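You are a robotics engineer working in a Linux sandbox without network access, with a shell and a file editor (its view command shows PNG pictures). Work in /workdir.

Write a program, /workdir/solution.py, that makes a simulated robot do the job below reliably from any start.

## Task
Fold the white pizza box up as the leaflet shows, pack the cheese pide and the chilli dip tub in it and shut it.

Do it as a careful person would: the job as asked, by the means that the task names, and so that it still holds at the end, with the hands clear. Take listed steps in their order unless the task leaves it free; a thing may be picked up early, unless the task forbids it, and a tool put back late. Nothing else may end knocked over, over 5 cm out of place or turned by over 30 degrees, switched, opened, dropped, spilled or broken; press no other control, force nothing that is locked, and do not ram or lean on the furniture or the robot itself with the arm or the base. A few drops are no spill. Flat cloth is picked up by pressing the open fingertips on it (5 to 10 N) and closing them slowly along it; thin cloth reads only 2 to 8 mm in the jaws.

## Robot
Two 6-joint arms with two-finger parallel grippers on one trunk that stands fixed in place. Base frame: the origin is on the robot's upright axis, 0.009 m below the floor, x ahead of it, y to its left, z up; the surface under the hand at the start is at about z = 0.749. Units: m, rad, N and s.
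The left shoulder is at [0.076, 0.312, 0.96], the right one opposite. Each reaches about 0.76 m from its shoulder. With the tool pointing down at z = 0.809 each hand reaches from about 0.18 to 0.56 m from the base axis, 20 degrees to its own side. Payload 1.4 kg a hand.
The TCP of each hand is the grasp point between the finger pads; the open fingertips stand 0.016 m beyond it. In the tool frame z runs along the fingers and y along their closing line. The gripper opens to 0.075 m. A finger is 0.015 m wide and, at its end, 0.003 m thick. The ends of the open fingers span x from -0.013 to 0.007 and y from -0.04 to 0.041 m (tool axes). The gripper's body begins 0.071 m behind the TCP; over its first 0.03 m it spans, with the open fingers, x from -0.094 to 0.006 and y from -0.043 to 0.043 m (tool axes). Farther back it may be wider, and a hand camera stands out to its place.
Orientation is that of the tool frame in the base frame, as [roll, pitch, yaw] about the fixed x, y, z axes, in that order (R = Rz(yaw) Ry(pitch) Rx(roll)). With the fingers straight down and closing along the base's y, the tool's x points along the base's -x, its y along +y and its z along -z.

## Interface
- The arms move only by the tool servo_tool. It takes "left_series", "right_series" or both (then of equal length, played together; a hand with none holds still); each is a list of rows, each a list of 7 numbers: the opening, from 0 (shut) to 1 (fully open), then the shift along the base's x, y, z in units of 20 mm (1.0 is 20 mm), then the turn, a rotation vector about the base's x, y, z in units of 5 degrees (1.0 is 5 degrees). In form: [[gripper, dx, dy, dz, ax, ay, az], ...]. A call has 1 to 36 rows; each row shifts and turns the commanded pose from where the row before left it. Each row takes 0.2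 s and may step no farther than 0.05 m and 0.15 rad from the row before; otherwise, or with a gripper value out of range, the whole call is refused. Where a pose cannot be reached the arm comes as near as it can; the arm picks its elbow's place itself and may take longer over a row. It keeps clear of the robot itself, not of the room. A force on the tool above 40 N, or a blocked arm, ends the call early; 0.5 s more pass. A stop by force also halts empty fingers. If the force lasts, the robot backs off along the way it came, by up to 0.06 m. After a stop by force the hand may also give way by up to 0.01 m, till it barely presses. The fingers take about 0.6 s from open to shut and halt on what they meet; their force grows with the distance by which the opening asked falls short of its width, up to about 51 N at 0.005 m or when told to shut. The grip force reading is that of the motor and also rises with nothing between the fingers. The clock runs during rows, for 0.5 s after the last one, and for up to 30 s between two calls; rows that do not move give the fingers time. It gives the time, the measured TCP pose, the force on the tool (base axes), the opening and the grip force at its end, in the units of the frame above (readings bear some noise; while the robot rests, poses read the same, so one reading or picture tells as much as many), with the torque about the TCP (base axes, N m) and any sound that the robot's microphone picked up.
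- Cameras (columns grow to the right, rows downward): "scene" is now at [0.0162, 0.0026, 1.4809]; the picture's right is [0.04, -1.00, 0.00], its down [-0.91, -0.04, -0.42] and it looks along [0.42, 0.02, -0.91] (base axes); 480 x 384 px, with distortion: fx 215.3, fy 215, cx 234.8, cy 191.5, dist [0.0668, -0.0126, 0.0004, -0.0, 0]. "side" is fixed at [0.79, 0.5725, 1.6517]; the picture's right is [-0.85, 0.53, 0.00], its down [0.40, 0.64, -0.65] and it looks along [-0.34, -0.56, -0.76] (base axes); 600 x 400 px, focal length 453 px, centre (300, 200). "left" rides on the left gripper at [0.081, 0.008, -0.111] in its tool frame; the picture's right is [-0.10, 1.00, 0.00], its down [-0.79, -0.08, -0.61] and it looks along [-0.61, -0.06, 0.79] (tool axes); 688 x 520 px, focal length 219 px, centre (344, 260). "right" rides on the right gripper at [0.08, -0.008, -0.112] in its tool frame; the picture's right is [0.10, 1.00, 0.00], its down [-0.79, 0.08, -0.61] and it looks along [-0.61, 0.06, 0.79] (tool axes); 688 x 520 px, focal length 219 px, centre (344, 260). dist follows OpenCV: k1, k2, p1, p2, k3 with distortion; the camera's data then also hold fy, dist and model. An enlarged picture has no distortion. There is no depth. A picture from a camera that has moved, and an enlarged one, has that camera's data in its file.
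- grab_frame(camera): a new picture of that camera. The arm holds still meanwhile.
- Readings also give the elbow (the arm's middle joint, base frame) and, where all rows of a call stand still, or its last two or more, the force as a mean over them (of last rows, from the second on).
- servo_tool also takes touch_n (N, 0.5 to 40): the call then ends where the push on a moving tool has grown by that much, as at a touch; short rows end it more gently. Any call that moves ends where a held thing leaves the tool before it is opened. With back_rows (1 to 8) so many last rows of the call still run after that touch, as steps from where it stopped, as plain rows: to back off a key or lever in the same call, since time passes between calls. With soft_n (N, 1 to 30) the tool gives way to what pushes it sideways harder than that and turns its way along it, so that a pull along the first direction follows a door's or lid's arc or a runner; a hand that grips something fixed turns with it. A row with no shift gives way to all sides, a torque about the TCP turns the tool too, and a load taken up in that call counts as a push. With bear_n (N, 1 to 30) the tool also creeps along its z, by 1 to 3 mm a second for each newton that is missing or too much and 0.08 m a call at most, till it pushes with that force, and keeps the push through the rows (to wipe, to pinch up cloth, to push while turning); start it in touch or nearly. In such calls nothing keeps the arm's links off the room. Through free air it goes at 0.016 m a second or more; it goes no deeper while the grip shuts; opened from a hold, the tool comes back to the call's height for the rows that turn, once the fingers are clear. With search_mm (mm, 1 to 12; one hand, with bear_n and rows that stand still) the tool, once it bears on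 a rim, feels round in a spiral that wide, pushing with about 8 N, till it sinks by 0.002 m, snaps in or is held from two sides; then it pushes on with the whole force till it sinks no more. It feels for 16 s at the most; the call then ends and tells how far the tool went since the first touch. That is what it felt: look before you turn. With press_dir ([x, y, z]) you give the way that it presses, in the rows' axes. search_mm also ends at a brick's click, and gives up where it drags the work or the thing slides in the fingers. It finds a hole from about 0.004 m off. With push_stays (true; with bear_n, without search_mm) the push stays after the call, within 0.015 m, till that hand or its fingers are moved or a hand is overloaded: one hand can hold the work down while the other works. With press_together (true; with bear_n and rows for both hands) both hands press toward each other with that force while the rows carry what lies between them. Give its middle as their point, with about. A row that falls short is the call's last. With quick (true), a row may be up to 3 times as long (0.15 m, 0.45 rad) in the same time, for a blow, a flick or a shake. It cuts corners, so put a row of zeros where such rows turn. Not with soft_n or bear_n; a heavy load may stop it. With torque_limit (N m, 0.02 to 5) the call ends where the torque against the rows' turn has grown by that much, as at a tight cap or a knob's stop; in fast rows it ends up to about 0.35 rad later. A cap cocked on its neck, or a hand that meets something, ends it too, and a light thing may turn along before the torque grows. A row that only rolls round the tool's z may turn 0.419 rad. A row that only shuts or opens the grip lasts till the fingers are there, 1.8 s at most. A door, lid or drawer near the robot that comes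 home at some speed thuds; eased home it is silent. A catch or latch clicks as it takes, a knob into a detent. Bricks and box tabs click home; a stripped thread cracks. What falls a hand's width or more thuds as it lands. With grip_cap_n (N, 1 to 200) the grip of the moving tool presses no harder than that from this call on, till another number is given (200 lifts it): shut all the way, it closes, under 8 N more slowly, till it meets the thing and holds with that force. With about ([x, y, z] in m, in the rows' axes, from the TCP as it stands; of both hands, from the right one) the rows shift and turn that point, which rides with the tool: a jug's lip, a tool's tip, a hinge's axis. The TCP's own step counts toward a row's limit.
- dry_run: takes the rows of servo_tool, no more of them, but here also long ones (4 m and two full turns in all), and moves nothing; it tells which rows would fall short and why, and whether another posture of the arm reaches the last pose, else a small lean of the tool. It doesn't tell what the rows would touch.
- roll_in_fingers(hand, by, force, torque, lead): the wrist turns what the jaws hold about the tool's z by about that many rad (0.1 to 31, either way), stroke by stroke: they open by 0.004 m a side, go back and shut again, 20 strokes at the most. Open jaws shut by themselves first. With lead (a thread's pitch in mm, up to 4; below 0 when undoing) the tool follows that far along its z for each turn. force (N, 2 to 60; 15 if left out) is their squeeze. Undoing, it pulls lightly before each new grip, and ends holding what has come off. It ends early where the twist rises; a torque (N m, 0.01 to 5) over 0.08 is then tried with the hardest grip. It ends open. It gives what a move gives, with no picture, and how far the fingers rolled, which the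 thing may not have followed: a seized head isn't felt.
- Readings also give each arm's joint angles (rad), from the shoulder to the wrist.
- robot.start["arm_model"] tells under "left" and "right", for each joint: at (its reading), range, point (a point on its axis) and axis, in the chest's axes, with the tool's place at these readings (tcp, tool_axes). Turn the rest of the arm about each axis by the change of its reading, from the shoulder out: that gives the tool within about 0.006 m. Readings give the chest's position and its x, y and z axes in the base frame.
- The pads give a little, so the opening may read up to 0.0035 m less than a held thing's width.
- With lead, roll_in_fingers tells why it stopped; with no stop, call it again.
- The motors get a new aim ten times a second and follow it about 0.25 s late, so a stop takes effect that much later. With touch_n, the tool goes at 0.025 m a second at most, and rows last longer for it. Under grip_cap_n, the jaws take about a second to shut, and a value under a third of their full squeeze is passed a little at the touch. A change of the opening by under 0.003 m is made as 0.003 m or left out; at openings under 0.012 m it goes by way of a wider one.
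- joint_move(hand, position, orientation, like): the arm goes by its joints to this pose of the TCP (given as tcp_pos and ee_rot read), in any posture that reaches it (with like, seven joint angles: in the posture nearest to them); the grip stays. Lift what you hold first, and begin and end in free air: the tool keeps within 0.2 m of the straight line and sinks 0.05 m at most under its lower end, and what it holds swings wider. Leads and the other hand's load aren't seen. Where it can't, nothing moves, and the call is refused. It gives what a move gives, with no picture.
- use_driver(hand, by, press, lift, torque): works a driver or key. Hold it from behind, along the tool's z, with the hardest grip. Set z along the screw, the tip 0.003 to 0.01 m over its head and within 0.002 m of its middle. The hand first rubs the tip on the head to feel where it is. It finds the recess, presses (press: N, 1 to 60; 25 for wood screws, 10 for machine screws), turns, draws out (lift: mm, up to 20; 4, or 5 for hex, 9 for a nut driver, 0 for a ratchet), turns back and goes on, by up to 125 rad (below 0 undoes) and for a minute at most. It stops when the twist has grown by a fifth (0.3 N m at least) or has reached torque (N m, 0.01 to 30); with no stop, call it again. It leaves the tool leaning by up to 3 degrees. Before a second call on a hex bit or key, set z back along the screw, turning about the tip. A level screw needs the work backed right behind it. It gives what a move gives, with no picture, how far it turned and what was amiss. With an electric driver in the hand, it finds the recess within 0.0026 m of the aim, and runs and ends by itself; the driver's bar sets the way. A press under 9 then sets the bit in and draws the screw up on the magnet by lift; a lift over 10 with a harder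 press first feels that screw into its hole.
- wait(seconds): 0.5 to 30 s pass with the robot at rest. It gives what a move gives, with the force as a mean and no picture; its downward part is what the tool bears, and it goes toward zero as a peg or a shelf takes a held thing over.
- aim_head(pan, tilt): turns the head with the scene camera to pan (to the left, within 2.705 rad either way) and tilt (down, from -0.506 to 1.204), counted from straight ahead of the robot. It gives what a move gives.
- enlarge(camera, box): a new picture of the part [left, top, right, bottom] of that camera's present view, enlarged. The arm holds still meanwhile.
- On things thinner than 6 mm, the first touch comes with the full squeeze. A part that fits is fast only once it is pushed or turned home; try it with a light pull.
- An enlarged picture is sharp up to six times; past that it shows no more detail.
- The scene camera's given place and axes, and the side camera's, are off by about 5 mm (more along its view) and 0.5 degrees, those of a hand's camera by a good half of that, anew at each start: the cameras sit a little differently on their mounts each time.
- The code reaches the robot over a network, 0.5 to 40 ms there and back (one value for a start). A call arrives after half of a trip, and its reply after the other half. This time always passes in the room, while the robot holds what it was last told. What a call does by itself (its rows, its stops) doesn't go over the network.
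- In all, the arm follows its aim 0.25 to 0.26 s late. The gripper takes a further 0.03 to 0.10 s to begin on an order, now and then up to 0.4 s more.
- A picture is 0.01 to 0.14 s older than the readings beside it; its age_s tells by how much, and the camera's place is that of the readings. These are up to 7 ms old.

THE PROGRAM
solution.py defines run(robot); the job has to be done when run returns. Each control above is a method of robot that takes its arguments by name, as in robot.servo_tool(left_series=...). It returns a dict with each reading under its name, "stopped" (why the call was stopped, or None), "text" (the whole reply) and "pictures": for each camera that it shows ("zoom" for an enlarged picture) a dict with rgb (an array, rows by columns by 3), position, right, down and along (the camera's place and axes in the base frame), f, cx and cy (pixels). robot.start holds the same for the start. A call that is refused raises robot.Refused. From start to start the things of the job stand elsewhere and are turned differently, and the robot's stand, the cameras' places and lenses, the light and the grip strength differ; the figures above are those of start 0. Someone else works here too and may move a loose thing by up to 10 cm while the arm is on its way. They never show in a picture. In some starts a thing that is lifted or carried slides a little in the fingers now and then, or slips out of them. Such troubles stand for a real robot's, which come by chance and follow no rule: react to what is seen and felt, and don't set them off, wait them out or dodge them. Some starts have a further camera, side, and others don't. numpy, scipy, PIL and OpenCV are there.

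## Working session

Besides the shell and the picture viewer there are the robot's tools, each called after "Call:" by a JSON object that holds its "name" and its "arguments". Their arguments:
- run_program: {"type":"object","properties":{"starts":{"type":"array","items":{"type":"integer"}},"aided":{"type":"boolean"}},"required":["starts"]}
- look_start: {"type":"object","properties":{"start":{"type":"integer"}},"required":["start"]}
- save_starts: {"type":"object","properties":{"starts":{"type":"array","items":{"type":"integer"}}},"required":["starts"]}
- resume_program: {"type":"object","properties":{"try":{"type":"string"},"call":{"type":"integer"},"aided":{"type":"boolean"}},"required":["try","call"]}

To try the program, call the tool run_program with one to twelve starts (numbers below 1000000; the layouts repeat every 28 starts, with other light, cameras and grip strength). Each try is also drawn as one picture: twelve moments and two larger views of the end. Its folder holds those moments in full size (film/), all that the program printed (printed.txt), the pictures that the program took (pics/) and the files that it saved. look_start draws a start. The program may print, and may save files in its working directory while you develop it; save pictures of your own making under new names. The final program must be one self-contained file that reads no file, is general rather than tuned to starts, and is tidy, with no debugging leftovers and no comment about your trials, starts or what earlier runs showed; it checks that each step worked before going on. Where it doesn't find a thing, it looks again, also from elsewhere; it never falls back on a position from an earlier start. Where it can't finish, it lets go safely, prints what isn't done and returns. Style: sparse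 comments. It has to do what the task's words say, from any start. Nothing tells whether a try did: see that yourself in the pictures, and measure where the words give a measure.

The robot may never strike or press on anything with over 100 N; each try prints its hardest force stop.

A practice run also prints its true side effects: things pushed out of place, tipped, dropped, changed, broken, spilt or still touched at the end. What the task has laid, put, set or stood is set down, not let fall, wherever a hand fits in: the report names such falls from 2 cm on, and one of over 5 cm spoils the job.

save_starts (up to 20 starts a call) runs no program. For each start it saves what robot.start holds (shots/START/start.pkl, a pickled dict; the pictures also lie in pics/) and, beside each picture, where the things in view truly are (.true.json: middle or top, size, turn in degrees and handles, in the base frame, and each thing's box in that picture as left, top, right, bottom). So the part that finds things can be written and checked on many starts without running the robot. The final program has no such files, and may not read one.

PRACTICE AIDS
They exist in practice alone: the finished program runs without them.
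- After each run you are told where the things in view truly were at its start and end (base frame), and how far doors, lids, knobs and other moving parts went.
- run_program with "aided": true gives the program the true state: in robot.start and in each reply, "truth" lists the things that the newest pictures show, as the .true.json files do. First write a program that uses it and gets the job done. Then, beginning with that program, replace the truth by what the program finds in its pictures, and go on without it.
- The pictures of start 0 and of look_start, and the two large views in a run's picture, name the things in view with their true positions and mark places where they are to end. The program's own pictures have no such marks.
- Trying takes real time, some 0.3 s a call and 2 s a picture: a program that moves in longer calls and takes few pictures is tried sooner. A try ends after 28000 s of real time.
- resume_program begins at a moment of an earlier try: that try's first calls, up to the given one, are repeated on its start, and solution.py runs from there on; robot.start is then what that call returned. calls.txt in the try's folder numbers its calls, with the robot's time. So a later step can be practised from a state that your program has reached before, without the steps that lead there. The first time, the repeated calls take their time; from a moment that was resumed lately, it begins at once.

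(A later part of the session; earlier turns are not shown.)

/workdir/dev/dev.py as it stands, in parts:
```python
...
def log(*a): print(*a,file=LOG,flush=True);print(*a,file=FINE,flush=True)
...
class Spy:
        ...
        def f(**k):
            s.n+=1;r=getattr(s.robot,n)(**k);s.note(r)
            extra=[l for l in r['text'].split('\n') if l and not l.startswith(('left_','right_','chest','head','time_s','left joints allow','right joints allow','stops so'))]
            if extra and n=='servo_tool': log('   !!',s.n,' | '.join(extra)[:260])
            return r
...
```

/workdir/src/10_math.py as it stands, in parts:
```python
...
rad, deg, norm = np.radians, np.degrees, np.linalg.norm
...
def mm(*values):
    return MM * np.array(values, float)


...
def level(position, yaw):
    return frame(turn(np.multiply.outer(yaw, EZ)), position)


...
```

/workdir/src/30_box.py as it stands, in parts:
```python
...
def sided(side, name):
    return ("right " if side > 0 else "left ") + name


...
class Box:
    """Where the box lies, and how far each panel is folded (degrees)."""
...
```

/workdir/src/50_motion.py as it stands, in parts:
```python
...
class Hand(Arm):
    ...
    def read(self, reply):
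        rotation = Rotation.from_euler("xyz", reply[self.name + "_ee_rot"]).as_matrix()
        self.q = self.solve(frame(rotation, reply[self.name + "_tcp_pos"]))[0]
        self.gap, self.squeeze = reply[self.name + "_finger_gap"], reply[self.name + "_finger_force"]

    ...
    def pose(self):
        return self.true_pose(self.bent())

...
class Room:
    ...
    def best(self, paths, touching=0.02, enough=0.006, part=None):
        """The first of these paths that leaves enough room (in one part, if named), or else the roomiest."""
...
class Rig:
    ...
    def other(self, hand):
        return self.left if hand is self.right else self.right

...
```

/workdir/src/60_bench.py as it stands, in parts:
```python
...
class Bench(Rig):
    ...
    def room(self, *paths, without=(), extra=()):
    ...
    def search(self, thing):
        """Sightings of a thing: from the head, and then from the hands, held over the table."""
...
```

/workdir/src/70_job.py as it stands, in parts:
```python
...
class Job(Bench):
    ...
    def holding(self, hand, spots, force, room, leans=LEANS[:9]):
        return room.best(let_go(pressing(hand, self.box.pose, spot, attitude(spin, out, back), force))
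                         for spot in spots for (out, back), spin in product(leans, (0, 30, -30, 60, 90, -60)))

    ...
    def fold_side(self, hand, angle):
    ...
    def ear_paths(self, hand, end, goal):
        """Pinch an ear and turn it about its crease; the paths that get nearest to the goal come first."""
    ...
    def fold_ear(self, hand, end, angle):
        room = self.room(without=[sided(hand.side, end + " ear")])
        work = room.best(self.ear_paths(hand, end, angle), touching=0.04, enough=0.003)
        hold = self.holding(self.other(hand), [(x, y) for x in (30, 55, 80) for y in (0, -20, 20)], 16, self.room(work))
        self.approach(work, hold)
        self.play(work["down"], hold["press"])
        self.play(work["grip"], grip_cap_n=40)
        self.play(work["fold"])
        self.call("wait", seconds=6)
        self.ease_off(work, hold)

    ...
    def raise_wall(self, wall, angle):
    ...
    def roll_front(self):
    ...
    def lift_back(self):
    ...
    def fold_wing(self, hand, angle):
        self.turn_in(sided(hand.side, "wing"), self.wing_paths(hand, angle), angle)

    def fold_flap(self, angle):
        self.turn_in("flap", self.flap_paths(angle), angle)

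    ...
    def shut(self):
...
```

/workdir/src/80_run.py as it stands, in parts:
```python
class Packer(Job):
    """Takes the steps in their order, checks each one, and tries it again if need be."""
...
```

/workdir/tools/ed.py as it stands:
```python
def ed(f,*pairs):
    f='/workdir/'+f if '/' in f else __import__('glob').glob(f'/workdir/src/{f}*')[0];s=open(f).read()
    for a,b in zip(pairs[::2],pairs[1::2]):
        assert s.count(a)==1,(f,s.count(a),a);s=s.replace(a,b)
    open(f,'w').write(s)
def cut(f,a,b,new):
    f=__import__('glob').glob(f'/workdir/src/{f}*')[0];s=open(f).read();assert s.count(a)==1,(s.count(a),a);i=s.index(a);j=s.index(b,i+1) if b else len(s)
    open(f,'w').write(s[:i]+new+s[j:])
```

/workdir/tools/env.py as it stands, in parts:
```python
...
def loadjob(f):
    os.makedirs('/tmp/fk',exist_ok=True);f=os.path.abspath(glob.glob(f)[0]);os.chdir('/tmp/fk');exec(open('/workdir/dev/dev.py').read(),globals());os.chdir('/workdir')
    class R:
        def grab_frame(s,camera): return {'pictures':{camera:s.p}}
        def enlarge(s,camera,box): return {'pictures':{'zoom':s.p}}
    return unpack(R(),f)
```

```bash
cd /workdir && sed -n 1,262p src/70_job.py
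```

```text
LEANS = sorted(product((0, 12, 24, 36), (0, 12, 24, 36)), key=lambda lean: np.hypot(*lean))
LID_REST = 17


def pressing(hand, origin, point, rotation, force, hover=70):
    x, y = point
    path = Path(hand, origin).to((x, y, hover), rotation, 0)
    return path.to((x, y, 12), part="press").to((x, y, -2), speed=25).to().to((x, y, 3), force=(0, 0, -force))


def let_go(path, hover=70):
    x, y, _ = path.rows[-1].point
    return path.to(force=(0, 0, 0), part="leave").to((x, y, hover))


def on_panel(angles, name, point):
    """Where a point of the flat blank (mm) gets to when the panels are folded so."""
    return apply(Box(np.eye(4), angles).frame_of(name), mm(*point)) / MM


def arc(start, end, step=8):
    return np.linspace(start, end, 1 + int(np.ceil(abs(end - start) / step)))


def rest_after(angle):
    """The angle that a crease springs back to."""
    return 0.6 * angle - 3


def in_plane(slant):
    """A hand that lies in the flat blank's plane, camera toward the base: from the lid's end (0) or its right (90)."""
    return turn(-EZ * rad(slant)) @ np.array([[1, 0, 0], [0, 0, -1], [0, 1, 0.0]])


def roll_under(path, y, flattest):
    """Lift the side's edge by friction, and walk the finger's pad under it from one corner to the other."""
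    path.to((173, y, 65), attitude(0, 7, 0, 8), OPEN, edge=-7)
    path.to((172, y, 12), part="down").to((171, y, -7), speed=40)
    path.to((168, y, -3), part="under", speed=20).to((164, y, -1), force=(-3.5, 0, -1.5), speed=5)
    path.to((164, y, 16), force=(-3.5, 0, 0), speed=30)
    for out, back, yaw in ((7, 30, 8), (15, 30, -8), (35, 25, -8), (flattest - 5, 15, -8)):
        path.to(rotation=attitude(0, out, back, yaw), speed=30)
    path.to((154, y, 7), attitude(0, flattest), force=(-1, 0, 0), speed=30)


def roll_point(x, front, bend):
    """Where the finger bears on the inner wall when that is bent so far from the front wall."""
    rim = min(0.85 * bend, 90)
    edge = on_panel({"front": front, "rim": rim, "inner": bend - rim}, "inner", (x, -165, 0))
    overlap = np.interp(bend, (55, 90, 110, 125, 155), (12, 3, 3, 8, 3))
    return edge + turn(-EX * rad(max(front + bend, 110))) @ (0, overlap, -1) - 1.5 * EY


def tip_up(path, now, x, out, back):
    """Stand the front wall up by the end of the inner wall. Tells the bend at which the rolling goes on."""
    path.to(roll_point(x, now, 0) + (0, -10, 35), attitude(90, out, back), 0, edge=4)
    path.to(roll_point(x, now, 0) + (0, 0.2 * back - 8, -4), part="down")
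    for front in arc(now, 90, 7):
        path.to(roll_point(x, front, max(front - 70, 0) / 2), attitude(90, out, np.interp(front, (45, 80), (back, 0))),
                force=2 * turn(EX * rad(85 - front))[:, 1], part="tip")
    return 20


def tip_up_again(path, now, x, out, back):
    """The same for a roll that has sprung back: the open fingers straddle it, and the outer one pushes."""
    R = attitude(90, out, 16 + back / 3)
    span = R[:, 1] * np.sign(R[1, 1])
    points = [on_panel({"front": front}, "front", (x, -116, 0)) - 12 * EZ for front in arc(now, 90, 7)]
    start = points[0] + OPEN * span - 9 * EY
    path.to(start + 50 * EZ, R, OPEN, edge=4).to(start, part="down")
    for point in points:
        path.to(point + OPEN * span, force=(0, 2, 0), part="tip", speed=40)
    for gap in (60, 40, 40):
        path.to(point + gap * span + 3 * EZ, gap=gap, speed=20)
    return 120


class Job(Bench):
    def crowding(self, poses, room):
        rim = apply(poses[..., None, :, :], EDGE_POINT[EDGE_CUT][::5])
        return (np.maximum(room - self.plan.at(self.space, rim).min(-1), 0) / 0.01) ** 2

    def work_place(self):
        """A pose for the blank, lid away from the robot, that both hands reach and that is clear of other things."""
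        x, y, yaw = np.array(list(product(np.arange(0.33, 0.48, 0.01), np.arange(-0.2, 0.1, 0.01), range(-16, 17, 4)))).T
        poses = level(np.c_[x, y, 0 * x + self.table], rad(yaw - 90))
        front = apply(poses[:, None], mm((-135, -120, 0), (135, -120, 0)))
        beside = apply(poses[:, None], mm((-185, -10, 0), (185, -10, 0)))
        cost = ((x - 0.38) / 0.04) ** 2 + (y / 0.05) ** 2 + (yaw / 10) ** 2 + self.crowding(poses, 0.022)
        cost += (np.maximum(0.38 - x - 0.22 * abs(rad(yaw)), 0) / 0.008) ** 2
        cost += (np.maximum(self.plan.at(self.overhang, front).max(-1) + 0.005, 0) / 0.01) ** 2
        cost += (np.maximum(0.05 - self.plan.at(self.space, beside).min(-1), 0) / 0.01) ** 2
        return poses[cost.argmin()]

    def slide_way(self, goal):
        """Poses that take the blank to the goal, clear of other things and on the table."""
        start, end = (apply(pose, BLANK_MIDDLE) for pose in (self.box.pose, goal))
        detours = np.array(list(product(np.arange(-0.12, 0.121, 0.015), np.arange(-0.21, 0.121, 0.015), [0])))
        bends = (norm(detours[:, None] - detours, axis=-1) / 0.03) ** 2
        straight = norm(detours, axis=1).argmin()
        short = wrap(bearing(goal[:3, 0]) - self.box.yaw)
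        ways = []
        for angle in [short] + [short - np.sign(short) * 2 * np.pi] * int(abs(short) > rad(140)):
            t = np.linspace(0, 1, max(6, int(abs(angle) / rad(10)) + 2))
            poses = level((start + np.outer(t, end - start))[:, None] + detours, 0.0)
            poses = poses @ level(np.zeros(3), self.box.yaw + t * angle)[:, None] @ level(-BLANK_MIDDLE, 0.0)
            costs = self.crowding(poses, 0.035)
            costs += (np.maximum(self.plan.at(self.overhang, apply(poses, BLANK_MIDDLE)) + 0.21, 0) / 0.02) ** 2
            total, steps = np.where(np.arange(len(detours)) == straight, 0, np.inf), []
            for cost in costs[1:]:
                steps.append((total + bends).argmin(1))
                total = (total + bends).min(1) + cost + 1
            nodes = [straight]
            for step in steps[::-1]:
                nodes.insert(0, step[nodes[0]])
            ways.append((total[straight], poses[np.arange(len(t)), nodes]))
        return min(ways, key=lambda way: way[0])[1]

    def drag_paths(self, hand, way):
        spots = mm(*[(s * x, y, 0) for s in (1, -1) for x, y in
                     ((143, -45), (143, 0), (143, 45), (95, -140), (95, 170), (95, 220), (70, 262), (0, 262), (0, -140))])
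        tracks = apply(way[:, None], spots)
        middles = apply(way, BLANK_MIDDLE)[:, None]
        merit = (hand.side * (middles - tracks)[..., 1]).min(0)
        merit -= np.maximum(norm((tracks - hand.shoulder)[..., :2], axis=-1).max(0) - 0.45, 0)
        merit -= self.plan.at(self.overhang, tracks).max(0) > -0.03
        origin = level(self.table * EZ, rad(-90))
        for i in np.argsort(-merit)[:3]:
            track = apply(inverse(origin), tracks[:, i]) / MM * [hand.side, 1, 0]
            for (out, back), spin in product(LEANS, (45, 90, 0)):
                path = pressing(hand, origin, track[0, :2], attitude(spin, out, back), 7, hover=45)
                for before, point in zip(track, track[1:]):
                    pull = unit(point - before) * min(2.8, norm(track[-1] - track[0]) / 4)
                    path.to(point + 3 * EZ, force=pull - 7 * EZ, part="drag", speed=60)
                yield let_go(path, 45)

    def place_blank(self):
        self.survey()
        goal = self.work_place()
        for _ in range(10):
            way = self.slide_way(goal)
            self.clear_tub(way)
            miss = difference(goal, self.box.pose)
            log("  goal", goal[:2, 3], deg(bearing(goal[:3, 0])), "miss", (miss[:2] * 1000).round(), deg(miss[5]).round())  #dev
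            if norm(miss[:3]) < 0.011 and abs(miss[5]) < rad(5):
                return
            way = way[:8]
            right = self.room().best(self.drag_paths(self.right, way))
            left = self.room(right).best(self.drag_paths(self.left, way))
            self.travel(self.room(), left, right)
            if self.sight(self.right):
                for part in ("press", "drag", "leave"):
                    self.play(left[part], right[part])
                self.box = Box(way[-1])
            self.look()
            self.survey()
        raise Failed("the blank does not slide into place")

    def carry_paths(self, hand, thing, goals, rise):
        """Take a thing across its width, bring it in from the side, and set it down at one of the goals."""
        pose = self.places[thing]
        if thing is PIDE:
            slants = (0, 6, -6) if rise > 20 else (0, 8, -8, 14, -14, 20, -20)
            turns, depth, leans = (0, 180), 3, product(slants, (0, 14, -14, 26, -26, 36, 45))
        else:
            turns, depth, leans = range(0, 360, 30), 11, product([0], (0, 12, 24, 36, -14))
        starts = [pose @ level(np.zeros(3), rad(angle)) for angle in turns]
        starts.sort(key=lambda start: start[:3, 0] @ (pose[:3, 3] - hand.shoulder))
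        for (back, out), goal, start in product(leans, goals, starts[:7]):
            def at(place, height, drawn=0):
                R = place[:3, :3] @ attitude(90, out, back)
                return place[:3, 3] / MM + (depth + height) * EZ + drawn * R[:, 2] / R[2, 2], R

            offset = difference(start, goal)
            beside = nudged(goal, np.r_[0, np.clip(offset[1], -0.24, 0.24), 0, 0, 0, offset[5] / 2])
            path = Path(hand, np.eye(4), side=1).to(*at(start, 0, 62), OPEN)
            path.to(*at(start, abs(back) / 2), part="down", speed=50).to(*at(start, 0), 25, part="grip")
            path.to(*at(start, 12), part="lift", speed=30).to(*at(start, 12, rise - 12), part="carry", speed=60)
            path.to(*at(beside, rise), speed=100).to(*at(goal, rise), speed=100)
            path.to(*at(goal, 10), part="lower", speed=60).to(*at(goal, -3), speed=20)
            yield path.to(gap=2 * thing.size[1] / MM + 13, part="leave").to().to().to(*at(goal, 12, 12)).to(*at(goal, 60, 12))

    def carry(self, thing, goals, rise):
        for _ in range(4):
            hands = sorted(self.hands, key=lambda hand: norm(hand.shoulder - self.places[thing][:3, 3]))
            path = self.room(without=[thing.name]).best(
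                (path for hand in hands for path in self.carry_paths(hand, thing, goals, rise)), touching=0.034, enough=0.003)
            hand, expected = path.hand, self.places[thing]
            self.travel(self.room(), path)
            seen = self.spot(thing, self.hand_view(hand), expected[:3, 3])
            if seen is None:
                raise Failed("the %s is not where it was seen" % thing.name)
            spin = wrap(2 * difference(seen, expected)[5]) / 2 * (thing is PIDE)
            self.places[thing] = level(seen[:3, 3], bearing(expected[:3, 0]) + spin)
            found(self, thing)  #dev
            if norm((seen - expected)[:3, 3]) < 0.012 and abs(spin) < 0.12:
                break
        picking = Path(hand, self.places[thing] @ inverse(expected), side=1, rows=path.rows)
        self.play(picking["down"])
        self.play(picking["grip"], grip_cap_n=thing.grip)
        self.call("wait", seconds=1.5)
        try:
            for move in (picking["lift"], path["carry"], path["lower"]):
                self.play(move)
                if hand.gap < 0.035:
                    raise Failed("the %s is not in the fingers" % thing.name)
            if rise > 20 and hand.tip()[2] > MM * path["lower"].rows[-1].point[2] + 0.016:
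                raise Failed("the %s does not go down" % thing.name)
        except (Failed, self.robot.Refused):
            if hand.gap > 0.035:
                rows = path["lift"].rows + path["carry"].rows + path["lower"].rows
                here = np.argmin([norm(MM * row.point - hand.tip()) for row in rows])
                self.play(picking.pick(rows[here::-1] + path["grip"].rows).to(gap=OPEN).to().to())
            raise
        self.play(path["leave"])
        self.places[thing] = min(goals, key=lambda goal: norm(goal[:3, 3] - hand.tip()))

    def clear_tub(self, way):
        """Set the tub aside if it stands where the blank or the hands have to go."""
        swept = cKDTree(apply(way[:, None], GRID[covers(GRID)]).reshape(-1, 3)[:, :2])
        beside = apply(way[-1], mm((190, -10, 0), (160, -120, 0), (170, 150, 0)))[:, :2]
        tub = self.places[TUB][:3, 3]

        def space(points):
            return np.minimum(swept.query(points[..., :2])[0], cKDTree(beside).query(points[..., :2])[0] - 0.025)

        if space(tub) > 0.055:
            return
        spots = np.array(list(product(np.arange(0.27, 0.52, 0.015), np.arange(-0.56, -0.15, 0.015), [self.table])))
        cost = norm(spots - tub, axis=1) + 10 * np.maximum(0.1 - space(spots), 0)
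        cost += 20 * np.maximum(self.plan.at(self.overhang, spots) + 0.06, 0)
        cost += 5 * np.maximum(0.035 - self.plan.at(self.space, spots), 0)
        self.carry(TUB, [level(spots[cost.argmin()], rad(yaw)) for yaw in (180, 150, 210)], 16)
        self.park(self.room())

    def draw_pide_in(self):
        """Turn a pide that lies far off and crosswise toward the hand, without lifting it clear."""
        for _ in range(2):
            pose = self.places[PIDE]
            way = min((pose[:3, 3] - hand.shoulder for hand in self.hands), key=norm) * [1, 1, 0]
            across = wrap(2 * (bearing(pose[:3, 0]) - bearing(way))) / 2
            if norm(way) < 0.65 - 0.09 * abs(across):
                return
            self.carry(PIDE, [level(pose[:3, 3] - 0.02 * unit(way), bearing(way) + across / 3 + a) for a in (0, np.pi)], 12)
            self.locate(PIDE)

    def pack(self, thing):
        self.look()
        self.locate(thing)
        if thing is PIDE:
            self.draw_pide_in()
            spots = [(-8, y, yaw) for y in (-12, -4) for yaw in (173, -7)]
        else:
            taken = apply(inverse(self.box.pose) @ self.places[PIDE], mm(*[(x, 0, 0) for x in range(-70, 71, 10)]))
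            spots = sorted(((70, 24), (70, 30), (-70, 26), (70, -24), (-70, -24)),
                           key=lambda spot: -min(norm(taken - mm(*spot, 0), axis=1).min(), 0.042))
            spots = [(*spots[0], yaw) for yaw in (-90, 90, -70, -110, -50)]
        self.carry(thing, [self.box.pose @ level(mm(x, y, 3), rad(yaw)) for x, y, yaw in spots], 80)
        rim = apply(inverse(self.look().pose) @ self.locate(thing), heading(np.arange(0, 6.2, 0.3)) * (*thing.size, 0))
        if (abs(rim[:, :2] - mm(0, 7)) > mm(116, 61)).any():
            raise Failed("the %s does not lie inside the box" % thing.name)
```

```bash
cd /workdir && sed -n 378,700p src/70_job.py; cat src/90_main.py; sed -n '/def survey/,$p' src/60_bench.py
```

```text
    def tip_paths(self, hand, wall, angle):
        """Hold a side and stand the box on a wall that lies on the table, which folds that wall."""
        box, panel = self.box.seen_from(hand.side), PANELS[wall]
        y, leans = (16, (-20, -12)) if wall == "front" else (-34, (24, 16, 8))
        for goal, shift, lean in product((angle, angle - 6, angle - 12), (0.12, 0.15, 0.17, 0.09), leans):
            grip = box.frame_of("right side") @ frame(turn(EY * np.pi / 2) @ attitude(0, 0, lean), mm(140, y, 1.5))

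            def at(a, rise=0):
                R = turn(-panel.axis * rad(a))
                T = frame(R, panel.pivot - R @ panel.pivot - shift * panel.out * np.interp(a, (15, 55, 90), (0, 1, 0.9))) @ grip
                return T[:3, 3] / MM + rise * EZ, T[:3, :3]

            path = Path(hand, self.box.pose).to(*at(0, 50), 36).to(*at(0), part="down")
            path.to(gap=0, part="grip", speed=30).to()
            for a in arc(0, goal):
                path.to(*at(a), force=(0, 0, -np.interp(a, (0, 20, 55, 75), (0, 2, 2, 7))), part="fold")
            for a in arc(goal, 0):
                path.to(*at(a), force=(0, 0, -np.interp(a, (0, 25), (9, 0))), part="ease")
            yield path.to().to(force=(0, 0, 0)).to(gap=36, part="leave").to().to(*at(0, 50))

    def raise_wall(self, wall, angle):
        paths = (path for pair in zip(*(self.tip_paths(hand, wall, angle) for hand in self.hands)) for path in pair)
        work = self.room(without=["base"]).best(paths, enough=0.002)
        self.approach(work)
        self.play(work["down"])
        self.play(work["grip"], grip_cap_n=50)
        self.play(work["fold"])
        self.call("wait", seconds=8)
        work.hand.check_card()
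        self.play(work["ease"], grip_cap_n=7)
        self.play(work["leave"])

    def bracing(self, hand, room):
        """Hold a side upright, pressing the box onto the table."""
        x = on_panel({"right side": self.box[sided(hand.side, "side")]}, "right side", (140, 0, 1.5))[0]

        def path(y, back):
            way = Path(hand, self.box.pose).to((x, y, 70), attitude(0, 0, back), 36)
            way.to((x, y, 14), part="press").to((122, y, 4), speed=40).to((121.5, y, 3), gap=0, force=(0, 0, -2), speed=30)
            way.to().to(force=(0, 0, -20))
            return way.to(force=(0, 0, 0), part="leave").to(gap=36).to().to((x, y, 70))

        return room.best((path(*place) for place in ((8, 0), (14, 10), (20, 20))), touching=0.05)

    def roll_paths(self, hand):
        """Roll the inner wall over the ears, and squeeze it upright."""
        for x, out, back in product((20, 45, 67), (28, 36, 18), (0, -15, -28)):
            path = Path(hand, self.box.pose, finger=1)
            first = (tip_up_again if self.box["rim"] else tip_up)(path, self.box["front"], x, out, back)
            for bend in arc(first, 140, 9):
                spot = roll_point(x, np.interp(bend, (60, 90), (91, 89.5)), bend)
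                gap = min(bend - 20, spot[1] + np.interp(bend, (100, 118), (86, 75)))
                lean = np.interp(bend, (60, 95), (0, 9))
                path.to(spot, attitude(90, out, lean), gap, 7 * turn(EX * rad(2 - bend))[:, 1], part="fold")
            path.to((x, -46, 20), attitude(90, out), 28, (0, -3, -3), part="squeeze", speed=40)
            path.to((x, -46, 10), force=(0, -1, -8), speed=20).to((x, -46, 12), force=(0, 0, -1))
            path.to((x, -62, 15), gap=13, speed=15).to((x, -64, 15), gap=0).to().to()
            path.to((x, -64, 10), force=(0, 0, -8), part="seat")
            path.to(force=(0, 0, 0), part="ease").to(gap=16).to().to(gap=28).to()
            yield path.to((x, -65, 70), part="leave")

    def roll_front(self):
        work = self.room(without=["front"]).best(p for pair in zip(*map(self.roll_paths, self.hands)) for p in pair)
        helper = self.other(work.hand)
        hold = self.bracing(helper, self.room(work))
        push = self.pushing(helper, [(x, -65, 49) for x in (55, 70, 85)], 26, self.room(work["seat"], without=["base"]))
        self.approach(work, hold)
        self.play(work["down"], hold["press"], grip_cap_n=40)
        self.play(work["tip"])
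        self.follow(work["fold"], 16)
        self.box = self.box.folded({"front": 90, "rim": 90, "inner": 90, "left side": 89, "right side": 89})
        self.play(work["squeeze"], grip_cap_n=50)
        self.clamp(work.hand, 0.0105)
        self.play(work["seat"], grip_cap_n=8)
        self.hand_over(hold, push, work["seat"])
        self.ease_off(work, push)
        for hand, force in ((work.hand, 27), (helper, 30)):
            if self.clicks < 2 and self.front_stands():
                self.press_down(hand, (40, -65, 49), force)

    def front_stands(self):
        standing = self.look(front=(20, 93))["front"] > 75
        self.box = self.box.folded({"front": 90} if standing else {n: min(self.box[n], 58) for n in ("rim", "inner")})
        return standing

    def pushing(self, hand, points, force, room):
        """Press on one of these points of the box with shut fingers."""
        def path(back, point, out, spin):
            way = Path(hand, self.box.pose).to(np.add(point, (0, 0, 40)), attitude(spin, out, back), 0)
            way.to(np.add(point, (0, 0, 5)), part="press").to(point, speed=15).to(force=(0, 0, -force)).to()
            return way.to(force=(0, 0, 0), part="leave").to(np.add(point, (0, 0, 40)))

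        return room.best(path(*way) for way in product((0, -10, -20), points, (0, 12, 24, 34), (0, 20, -20, 45)))

    def press_down(self, hand, point, force):
        work = self.pushing(hand, [point], force, self.room(without=["base"]))
        self.approach(work)
        self.play(work["press"])
        self.play(work["leave"])

    def shift_paths(self, hand, goal):
        move = inverse(self.box.pose) @ goal
        for x, out in product((0, 40), (15, 30)):
            point = apply(move, mm(hand.side * x, -68, 28)) / MM * [hand.side, 1, 1]
            path = Path(hand, self.box.pose).to((x, -68, 70), attitude(90, out), 36).to((x, -68, 28), part="down")
            path.to(gap=0, part="grip").to().to()
            path.to(point, attitude(90, out, 0, hand.side * deg(bearing(move[:3, 0]))), part="slide", speed=50).to()
            yield path.to(gap=30, part="leave").to().to(point + 45 * EZ)

    def shift_box(self, leeway=1):
        """Slide the box by its front wall to where both hands reach the lid."""
        self.survey()
        x, y, yaw = np.array(list(product(np.arange(0.32, 0.42, 0.005), np.arange(-0.16, 0.08, 0.01), range(-12, 13, 3)))).T
        poses = level(np.c_[x, y, 0 * x + self.table], rad(yaw - 90))
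        front = apply(poses[:, None], mm((-123, -73, 0), (123, -73, 0)))
        outline = apply(poses[:, None] @ inverse(self.box.pose), self.box.cloud()[::7])
        cost = ((x - 0.372) / 0.015) ** 2 + (y / 0.04) ** 2 + (yaw / 6) ** 2
        cost += (np.maximum(self.plan.at(self.overhang, front).max(-1) + 0.008, 0) / 0.003) ** 2
        cost += (np.maximum(0.035 - self.plan.at(self.space, outline).min(-1), 0) / 0.005) ** 2
        goal = poses[cost.argmin()]
        log("  shift to", goal[:2, 3], deg(bearing(goal[:3, 0])))  #dev
        if (abs(difference(goal, self.box.pose)[[0, 1, 5]]) < leeway * np.array([0.009, 0.02, 0.07])).all():
            return
        work = self.room(without=["base"]).best(p for pair in zip(*(self.shift_paths(h, goal) for h in self.hands)) for p in pair)
        self.approach(work)
        self.play(work["down"])
        self.play(work["grip"], grip_cap_n=20)
        self.play(work["slide"])
        self.play(work["leave"])
        self.box = Box(goal, self.box.angles)
        self.look()

    def anchoring(self, hand, room):
        """Hold the box by its front wall, out of the lid's way."""
        def path(x, out):
            way = Path(hand, self.box.pose).to((x, -68, 70), attitude(90, out), 30).to((x, -68, 22), part="press", speed=60)
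            way.to(gap=0, part="grip", speed=30).to().to(force=(0, 0, -10))
            return way.to(force=(0, 0, 0), part="leave").to(gap=28).to().to().to((x, -68, 62))

        return room.best((path(x, out) for x, out in ((80, 28), (80, 36), (78, 44), (85, 18))), touching=0.04, part="grip")

    def lift_paths(self, hand):
        """The fingers get under a wing's edge and lift the lid and the back wall by it."""
        now = self.box["back"]
        for y, lean, yaw in product((215, 200, 185), (40, 46, 33), (0, -15, -30)):
            def under(back):
                edge = on_panel({"back": back}, "right wing", (153.7, y, 0))
                return edge - 17 * np.array([np.sin(rad(lean)), -0.5, np.cos(rad(lean))])

            path = Path(hand, self.box.pose).to(under(now - 3) + (35, 0, 50), attitude(-90, lean, 0, yaw), 0, edge=6)
            path.to(under(now - 3) + (28, 0, 0), part="down").to(under(now - 3), speed=40)
            for back in arc(now, 97):
                path.to(under(back), force=2 * turn(EX * rad(back))[:, 2] - EX, part="fold", speed=70)
            for back in arc(90, 36):
                path.to(under(back), force=(back - 36) / 50 * turn(EX * rad(back))[:, 2], part="ease")
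            yield path.to(under(36) + (35, 0, 0), part="leave").to(under(36) + (45, 0, 40))

    def lift_back(self):
        work = self.room(without=["back"]).best(path for pair in zip(*map(self.lift_paths, self.hands)) for path in pair)
        room = self.room(work, extra=[self.box.folded({"back": 91, "lid": 10}).cloud()])
        hold = self.holding(self.other(work.hand), [(x, y) for y in (0, -20) for x in (30, 60)], 18, room)
        self.approach(hold, work)
        self.play(work["down"], hold["press"])
        self.play(work["fold"])
        self.call("wait", seconds=8)
        self.ease_off(work, hold)
        self.box = self.box.folded({"back": 45})

    def steering(self, hand, name, point, slant, skew, stages):
        """Pinch a wing or the flap and take it through stages: part, angles (back, lid, panel, hand's slant), push."""
        box = self.box.seen_from(hand.side)

        def at(back, lid, angle, slant, spin=0, rise=0):
            T, S = (box.folded({"back": back, "lid": lid, name: a}).frame_of(name) for a in (angle, angle + spin))
            R = S[:3, :3] @ in_plane(slant)
            return apply(T, mm(*point, 1.5)) / MM - rise * R[:, 2], R

        state, spin = np.array([box["back"], box["lid"], box[name], slant]), max(skew - box[name], 0)
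        path = Path(hand, self.box.pose).to(*at(*state, spin, 45), 48).to(*at(*state, spin), part="down")
        state[2] += spin
        path.to(*at(*state), 0, part="grip", speed=30).to().to().to().to().to().to()
        for part, goal, push in stages:
            for state in np.linspace(state, goal, 2 + int(abs(goal - state).max() / 8))[1:]:
                path.to(*at(*state), force=-push * turn(EX * rad(state[0] + 0.6 * state[1]))[:, 1], part=part)
        return path.to(gap=36, speed=30).to().to(*at(*state, 0, 50), part="leave")

    def wing_paths(self, hand, angle):
        now = self.box[sided(hand.side, "wing")]
        slants = (80, 68) if self.box["lid"] < 8 else (55, 68, 80)
        for goal, slant, skew, extra in product((angle, angle - 6), slants, (32, 42), (0, 2, 4, 6)):
            first, back, lid = max(now, skew), 62 + extra, 26 + extra / 2
            yield self.steering(hand, "right wing", (141, 210), slant, skew, [
                ("lift", (80, 15, first, 38), 0), ("fold", (85, 25, first, 38), 5), ("fold", (62, 45, first, 38), 6),
                ("fold", (back, lid, first + 30, 38), 0), ("fold", (back, lid, goal, 38), 0),
                ("ease", (47 + 1.5 * extra, LID_REST, rest_after(goal) + 8, 38), 0)])

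    def flap_paths(self, angle):
        for (back, lid, goal), skew, slant, hand in product(((20, 12, angle), (14, 12, angle), (14, 12, angle - 8)),
                                                            (36, 46), (25, 35), self.hands):
            yield self.steering(hand, "flap", (25, 268), slant, skew, [
                ("lift", (42, LID_REST, 60, slant), 0), ("fold", (38, LID_REST, 95, slant), -3),
                ("fold", (back, lid, goal, slant), -6), ("ease", (32, LID_REST, rest_after(goal) + 8, slant), 0)])

    def turn_in(self, name, paths, angle):
        """Fold a wing or the flap with one of these paths while the other hand holds the box."""
        work = self.room(without=["back"]).best(paths, touching=0.03)
        hold = self.anchoring(self.other(work.hand), self.room(work))
        self.approach(hold, work)
        self.play(work["down"], hold["press"])
        self.play(hold["grip"], grip_cap_n=40)
        self.play(work["grip"], grip_cap_n=45 if name == "flap" else 9)
        self.play(work["lift"])
        self.clamp(work.hand, 0.004)
        self.play(work["fold"])
        self.call("wait", seconds=12)
        self.ease_off(work, hold)
        self.box = self.box.folded({"lid": LID_REST, name: rest_after(angle)})

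    def fold_wing(self, hand, angle):
        self.turn_in(sided(hand.side, "wing"), self.wing_paths(hand, angle), angle)

    def fold_flap(self, angle):
        self.turn_in("flap", self.flap_paths(angle), angle)

    def closing_paths(self, hand):
        """The fingers get behind the lid from the side and ride on it as it comes down."""
        now = min(self.box["back"] + self.box["lid"], 118)
        for spin, tilt in product((0, 30), (0, 7, 14, 22, 30)):
            def ride(slope, part, push=2.5, off=0):
                back = np.interp(slope, (now - 20, now, 122), (self.box["back"] - 15, self.box["back"], 90))
                spot = np.interp(slope, (95, 130), (85, 45)) + off, np.interp(slope, (50, 95, 130), (185, 205, 226)), 0
                normal = turn(EX * rad(slope))[:, 2]
                point = on_panel({"back": back, "lid": slope - back}, "lid", spot) - normal * np.interp(slope, (80, 130), (20, 3))
                leans = np.interp(slope, (90, 140), (55, 40)), np.interp(slope, (70, 110, 150), (tilt, tilt - 20, 0))
                path.to(point, attitude(spin, *leans), 0, force=push * normal, part=part, speed=60)

            path = Path(hand, self.box.pose)
            ride(now - 8, "start", 0, 70)
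            ride(now - 8, "down", 0)
            for part, slopes in (("swing", arc(now, 147)), ("tuck", [153]), ("lower", arc(157, 163, 1)), ("enter", [166, 168]),
                                 ("shut", [170, 173]), ("press", [176, 180])):
                for slope in slopes:
                    ride(slope, part, np.interp(slope, (now, 120), (0, 2.6)))
            ride(183, "press", 9)
            yield path.to(force=(0, 0, 0), part="leave").to(path.rows[-1].point + (20, 0, 60))

    def tuck_paths(self, hand):
        """Pinch the front wall's top, and rock the hand so that its inner finger guides the flap in behind that wall."""
        for back, out, x in product((32, 28, 24), (15, 24, 6), (25, 50)):
            path = Path(hand, self.box.pose).to((x, -70, 75), attitude(90, out, back), 32, edge=6)
            path.to((x, -67, 37), part="down", speed=40).to(gap=0, part="grip", speed=30).to().to()
            path.to((x, -68, 39), attitude(90, out, 0), part="tuck", speed=25).to()
            for lean, tilt in ((out + 22, 3), (out, 7), (out + 22, 10), (out, 14)):
                path.to(rotation=attitude(90, lean, tilt), part="lower", speed=40)
            path.to(rotation=attitude(90, out + 22, 20), part="enter", speed=40)
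            path.to(rotation=attitude(90, out, 26), part="shut", speed=40)
            yield path.to(gap=22, part="leave").to().to().to((x, -78, 60), speed=30).to((x + 40, -95, 75))

    def spread_paths(self, hand):
        for y, out, back in product((-20, -35), (0, 10, 20), (0, 12, 24)):
            path = Path(hand, self.box.pose).to((105, y, 75), attitude(0, out, back), 0).to((105, y, 37), part="spread")
            path.to((117, y, 37), speed=20).to(force=(8, 0, 0)).to().to().to()
            yield path.to(force=(0, 0, 0), part="leave").to((107, y, 39), speed=30).to((107, y, 75))

    def spread_sides(self):
        """Push both sides outward, so that the wings pass between them."""
        right = self.room().best(self.spread_paths(self.right))
        left = self.room(right).best(self.spread_paths(self.left))
        self.approach(left, right)
        for part in ("spread", "leave"):
            self.play(left[part], right[part])
        self.look()

    def shut(self):
        work = self.room(without=["back"]).best(self.closing_paths(self.right))
        tuck = self.room(work, without=["base"]).best(self.tuck_paths(self.left))
        self.approach(tuck, work)
        self.play(tuck["down"], work["down"])
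        self.play(tuck["grip"], grip_cap_n=8)
        try:
            self.play(work["swing"], leeway=0.019)
        except Failed:
            self.play(work.undoing("swing", "down", "start"))
            self.play(tuck.undoing("grip").to().to())
            self.play(tuck.undoing("down", "start"))
            raise
        for part in ("tuck", "lower", "enter", "shut"):
            self.play(tuck[part], work[part])
        self.play(tuck["leave"])
        self.play(work["press"])
        self.call("wait", seconds=8)
        self.play(work["leave"])




def run(robot):
    job = Packer(robot)
    try:
        job.work()
    except (Failed, ValueError, robot.Refused) as trouble:
        job.recover()
        print("Not done, from this step on: %s (%s)." % (job.task, trouble))
    else:
        print("The box is folded, packed and shut.")
    def survey(self):
        """Map the free table and what stands on it, but for the box and the tub."""
        tub, view = apply(self.locate(TUB), TUB.height / 2 * EZ), self.wide
        self.plan = plan = whole_table(view, self.table)
        flat = plan.points.reshape(-1, 3)
        card = np.isfinite(self.box.depths(view.eye, flat).min(0)).reshape(plan.green.shape)
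        free = (plan.green > 0.5) | (plan.distance_to(card) < 0.012)
        free |= norm(np.cross(unit(plan.points - view.eye), tub - view.eye), axis=-1) < 0.042
        free = cv2.medianBlur(free.astype(np.uint8), 5)
        labels = cv2.connectedComponents(free)[1]
        cloth = (labels == plan.at(labels, self.box.centre)) & (plan.distance_to(plan.green > 0.5) < -0.005)
        hull = cv2.convexHull(cv2.findNonZero(cloth.astype(np.uint8)))
        self.overhang = plan.distance_to(cv2.fillConvexPoly(0 * free, hull, 1) > 0)
        taken = (free == 0) & (self.overhang < -0.025) & (plan.points[..., 0] > 0.2)
        self.space = plan.distance_to(taken)
        self.clutter = np.r_[[np.zeros(3)], plan.points[taken] + np.outer(np.where(self.space[taken] < -0.02, 0.028, 0.007), EZ)]

    def sight(self, hand):
        """Tell if a hand's camera finds the box in its place, and learn from that how the arm truly stands."""
        view = self.hand_view(hand)
        known = len(hand.sightings) > 5
        loose = [name for name in NAMES if carries("back", name) and self.box["back"] > 3]
        guess = best_move(view, self.box, slides(self.box, 0.06, 13) if known else camera_turns(view, 7), 0.008)
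        near = fit_box(view, self.box, [0.005] * 3 + [0.02] * 3, loose, (6, 4, 3, 2, 2))
        far = fit_box(view, guess, [0.02] * 3 + [0.1] * 3, loose, (12, 8, 5, 3, 2, 2))
        fit = far if far.count > (1.25 if known else 1) * near.count else near
        moved = norm(apply(self.box.pose @ inverse(fit.box.pose), hand.tip()) - hand.tip())
        log("    sight", hand.name, near.count, far.count, round(moved * 1000, 1))  #dev
        if fit.count < 80 or moved > (0.008 if known else 0.04):
            return fit.count >= 60 and moved < 0.014
        if not hand.sightings:
            hand.gains = white_balance(view, fit.box)
        doubt = fit.doubt + np.diag([0.0004] * 3 + [0.002] * 3) ** 2
        hand.sightings.append((hand.q, hand.mount, inverse(view.pose) @ fit.box.pose,
                               self.box.pose, np.linalg.cholesky(inverse(doubt)).T))
        hand.calibrate()
        return True

    def calibrate(self):
        stances = [((90, -40, 110), 0, 0, 10), ((150, -40, 70), 0, 45, 0), ((130, -90, 60), 0, 10, 25),
                   ((40, -90, 70), 90, 0, 0), ((90, -20, 90), 90, 25, 15), ((120, 0, 70), 140, 10, 10),
                   ((20, -40, 60), 45, 15, 10), ((60, -30, 70), -45, 10, 20), ((130, -60, 60), -20, 0, 0),
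                   ((90, 30, 130), 30, 30, 35)]
        for hand in self.hands:
            if len(hand.sightings) > 6:
                continue
            middle = np.clip(apply(self.box.pose, BLANK_MIDDLE), [0.42, -0.06, 0], [0.44, 0.06, 1])
            for point, spin, out, back in stances:
                room = self.room()
                self.travel(room, room.best(Path(hand, level(middle, rad(-90))).to(point, attitude(spin, out + a, back + b), OPEN)
                                            for a, b in ((0, 0), (10, 10), (0, -15), (20, 20), (20, -20), (-20, 0))))
                self.sight(hand)
            self.park(self.room())
            if len(hand.sightings) <= 6:
                hand.sightings = []
                raise Failed("the %s hand's camera does not find the box" % hand.name)
```

```bash
cd /workdir && python3 - <<'E'
exec(open('tools/ed.py').read())
ed('70','''        hold = self.holding(self.other(hand), [(x, y) for x in (30, 55, 80) for y in (0, -20, 20)], 16, self.room(work))
''','''        spots = [*product((30, 55, 80), (0, -20, 20)), *product((55, 80, 95), (45, -45))]
        hold = self.holding(self.other(hand), spots, 16, self.room(work))
''')
E
cat > tools/mcplan.py <<'E'
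exec(open('tools/env.py').read())
import re
part=int(sys.argv[1]);only=sys.argv[2];N=int(sys.argv[3])
rng=np.random.default_rng(part)
runs=sorted(glob.glob('runs/08[346]_start*'))[part::2]
class Planned(Exception): pass
def stop(s,*p,**k): raise Planned(p)
Packer.approach=stop
STEPS=[('lay the box ready',0,'Rside',lambda j:j.fold_side(j.right,145)),('fold the right side',0,'Lside',lambda j:j.fold_side(j.left,145)),
('fold the left side',0,'RFear',lambda j:j.fold_ear(j.right,'front',154)),('fold the right front ear',0,'RBear',lambda j:j.fold_ear(j.right,'back',154)),
('fold the right back ear',0,'LFear',lambda j:j.fold_ear(j.left,'front',154)),('fold the left front ear',0,'LBear',lambda j:j.fold_ear(j.left,'back',154)),
('fold the left back ear',0,'front',lambda j:j.raise_wall('front',92)),('fold the front t',0,'roll',lambda j:j.roll_front()),
('roll the front',0,'back',lambda j:j.raise_wall('back',60)),('move the box',0,'lift',lambda j:j.lift_back()),
('fold the back',1,'Rwing',lambda j:j.fold_wing(j.right,152)),('fold the right wing',0,'Lwing',lambda j:j.fold_wing(j.left,152)),
('fold the left wing',0,'flap',lambda j:j.fold_flap(130)),('pack the tub',0,'shut',lambda j:j.shut())]
for r in runs:
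    text=open(r+'/log.txt').read();out=[]
    for tag,nth,name,act in STEPS:
        if not re.search(only,name): continue
        m=re.findall(r'== CP (\d+) '+tag,text)
        if len(m)<=nth: continue
        job=loadjob(f'{r}/cp{m[nth]}_*.pkl');b0=job.box
        for k in range(N):
            d=np.r_[rng.uniform(-10,10,2),rng.uniform(-4,4)]
            job.box=Box(b0.pose@level(mm(*d[:2],0),rad(d[2])),b0.angles)
            try: act(job)
            except Planned: print('OK',name,flush=True)
            except Failed as e: print('FAIL',name,r[5:],(job.box.centre[:2]*1000).round(),round(deg(job.box.yaw)),[(f.name,f.lineno) for f in traceback.extract_tb(e.__traceback__)[2:-1]],flush=True)
E
export OMP_NUM_THREADS=1; (timeout 570 python3 tools/mcplan.py 0 . 2 > /tmp/o0 2>&1 &  timeout 570 python3 tools/mcplan.py 1 . 2 > /tmp/o1 2>&1; wait); cat /tmp/o0 /tmp/o1 | grep ^OK | sort | uniq -c | tr '\n' ' '; cat /tmp/o0 /tmp/o1 | grep -v ^OK | sort
```

```text
     54 OK LBear      53 OK LFear      57 OK Lside      54 OK Lwing      54 OK RBear      54 OK RFear      58 OK Rside      54 OK Rwing      54 OK back      54 OK flap      54 OK front      54 OK lift      54 OK roll      54 OK shut FAIL LFear 084_start48 [397. -20.] -90 [('fold_ear', 371), ('holding', 264)]
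```

```bash
cd /workdir && python3 - <<'E'
exec(open('tools/ed.py').read())
ed('70','''        room = self.room(without=[sided(hand.side, end + " ear")])
        work = room.best(self.ear_paths(hand, end, angle), touching=0.04, enough=0.003)
        spots = [*product((30, 55, 80), (0, -20, 20)), *product((55, 80, 95), (45, -45))]
        hold = self.holding(self.other(hand), spots, 16, self.room(work))
''','''        room, paths, hold = self.room(without=[sided(hand.side, end + " ear")]), self.ear_paths(hand, end, angle), None
        while hold is None:
            work = room.best(paths, touching=0.04, enough=0.003)
            paths.remove(work)
            with suppress(Failed):
                hold = self.holding(self.other(hand), product((30, 55, 80), (0, -20, 20)), 16, self.room(work))
            log("   ear path", work.number, hold and hold.number)  #dev
''')
E
export OMP_NUM_THREADS=1; (timeout 570 python3 tools/mcplan.py 0 Fear 7 > /tmp/o0 2>&1 &  timeout 570 python3 tools/mcplan.py 1 Fear 7 > /tmp/o1 2>&1; wait); cat /tmp/o0 /tmp/o1 | grep ^OK | sort | uniq -c | tr '\n' ' '; cat /tmp/o0 /tmp/o1 | grep -v ^OK | sort
tools/build <<'E'
def script(job,resumed): job.work()
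E
```

```text
    245 OK LFear     245 OK RFear 
```

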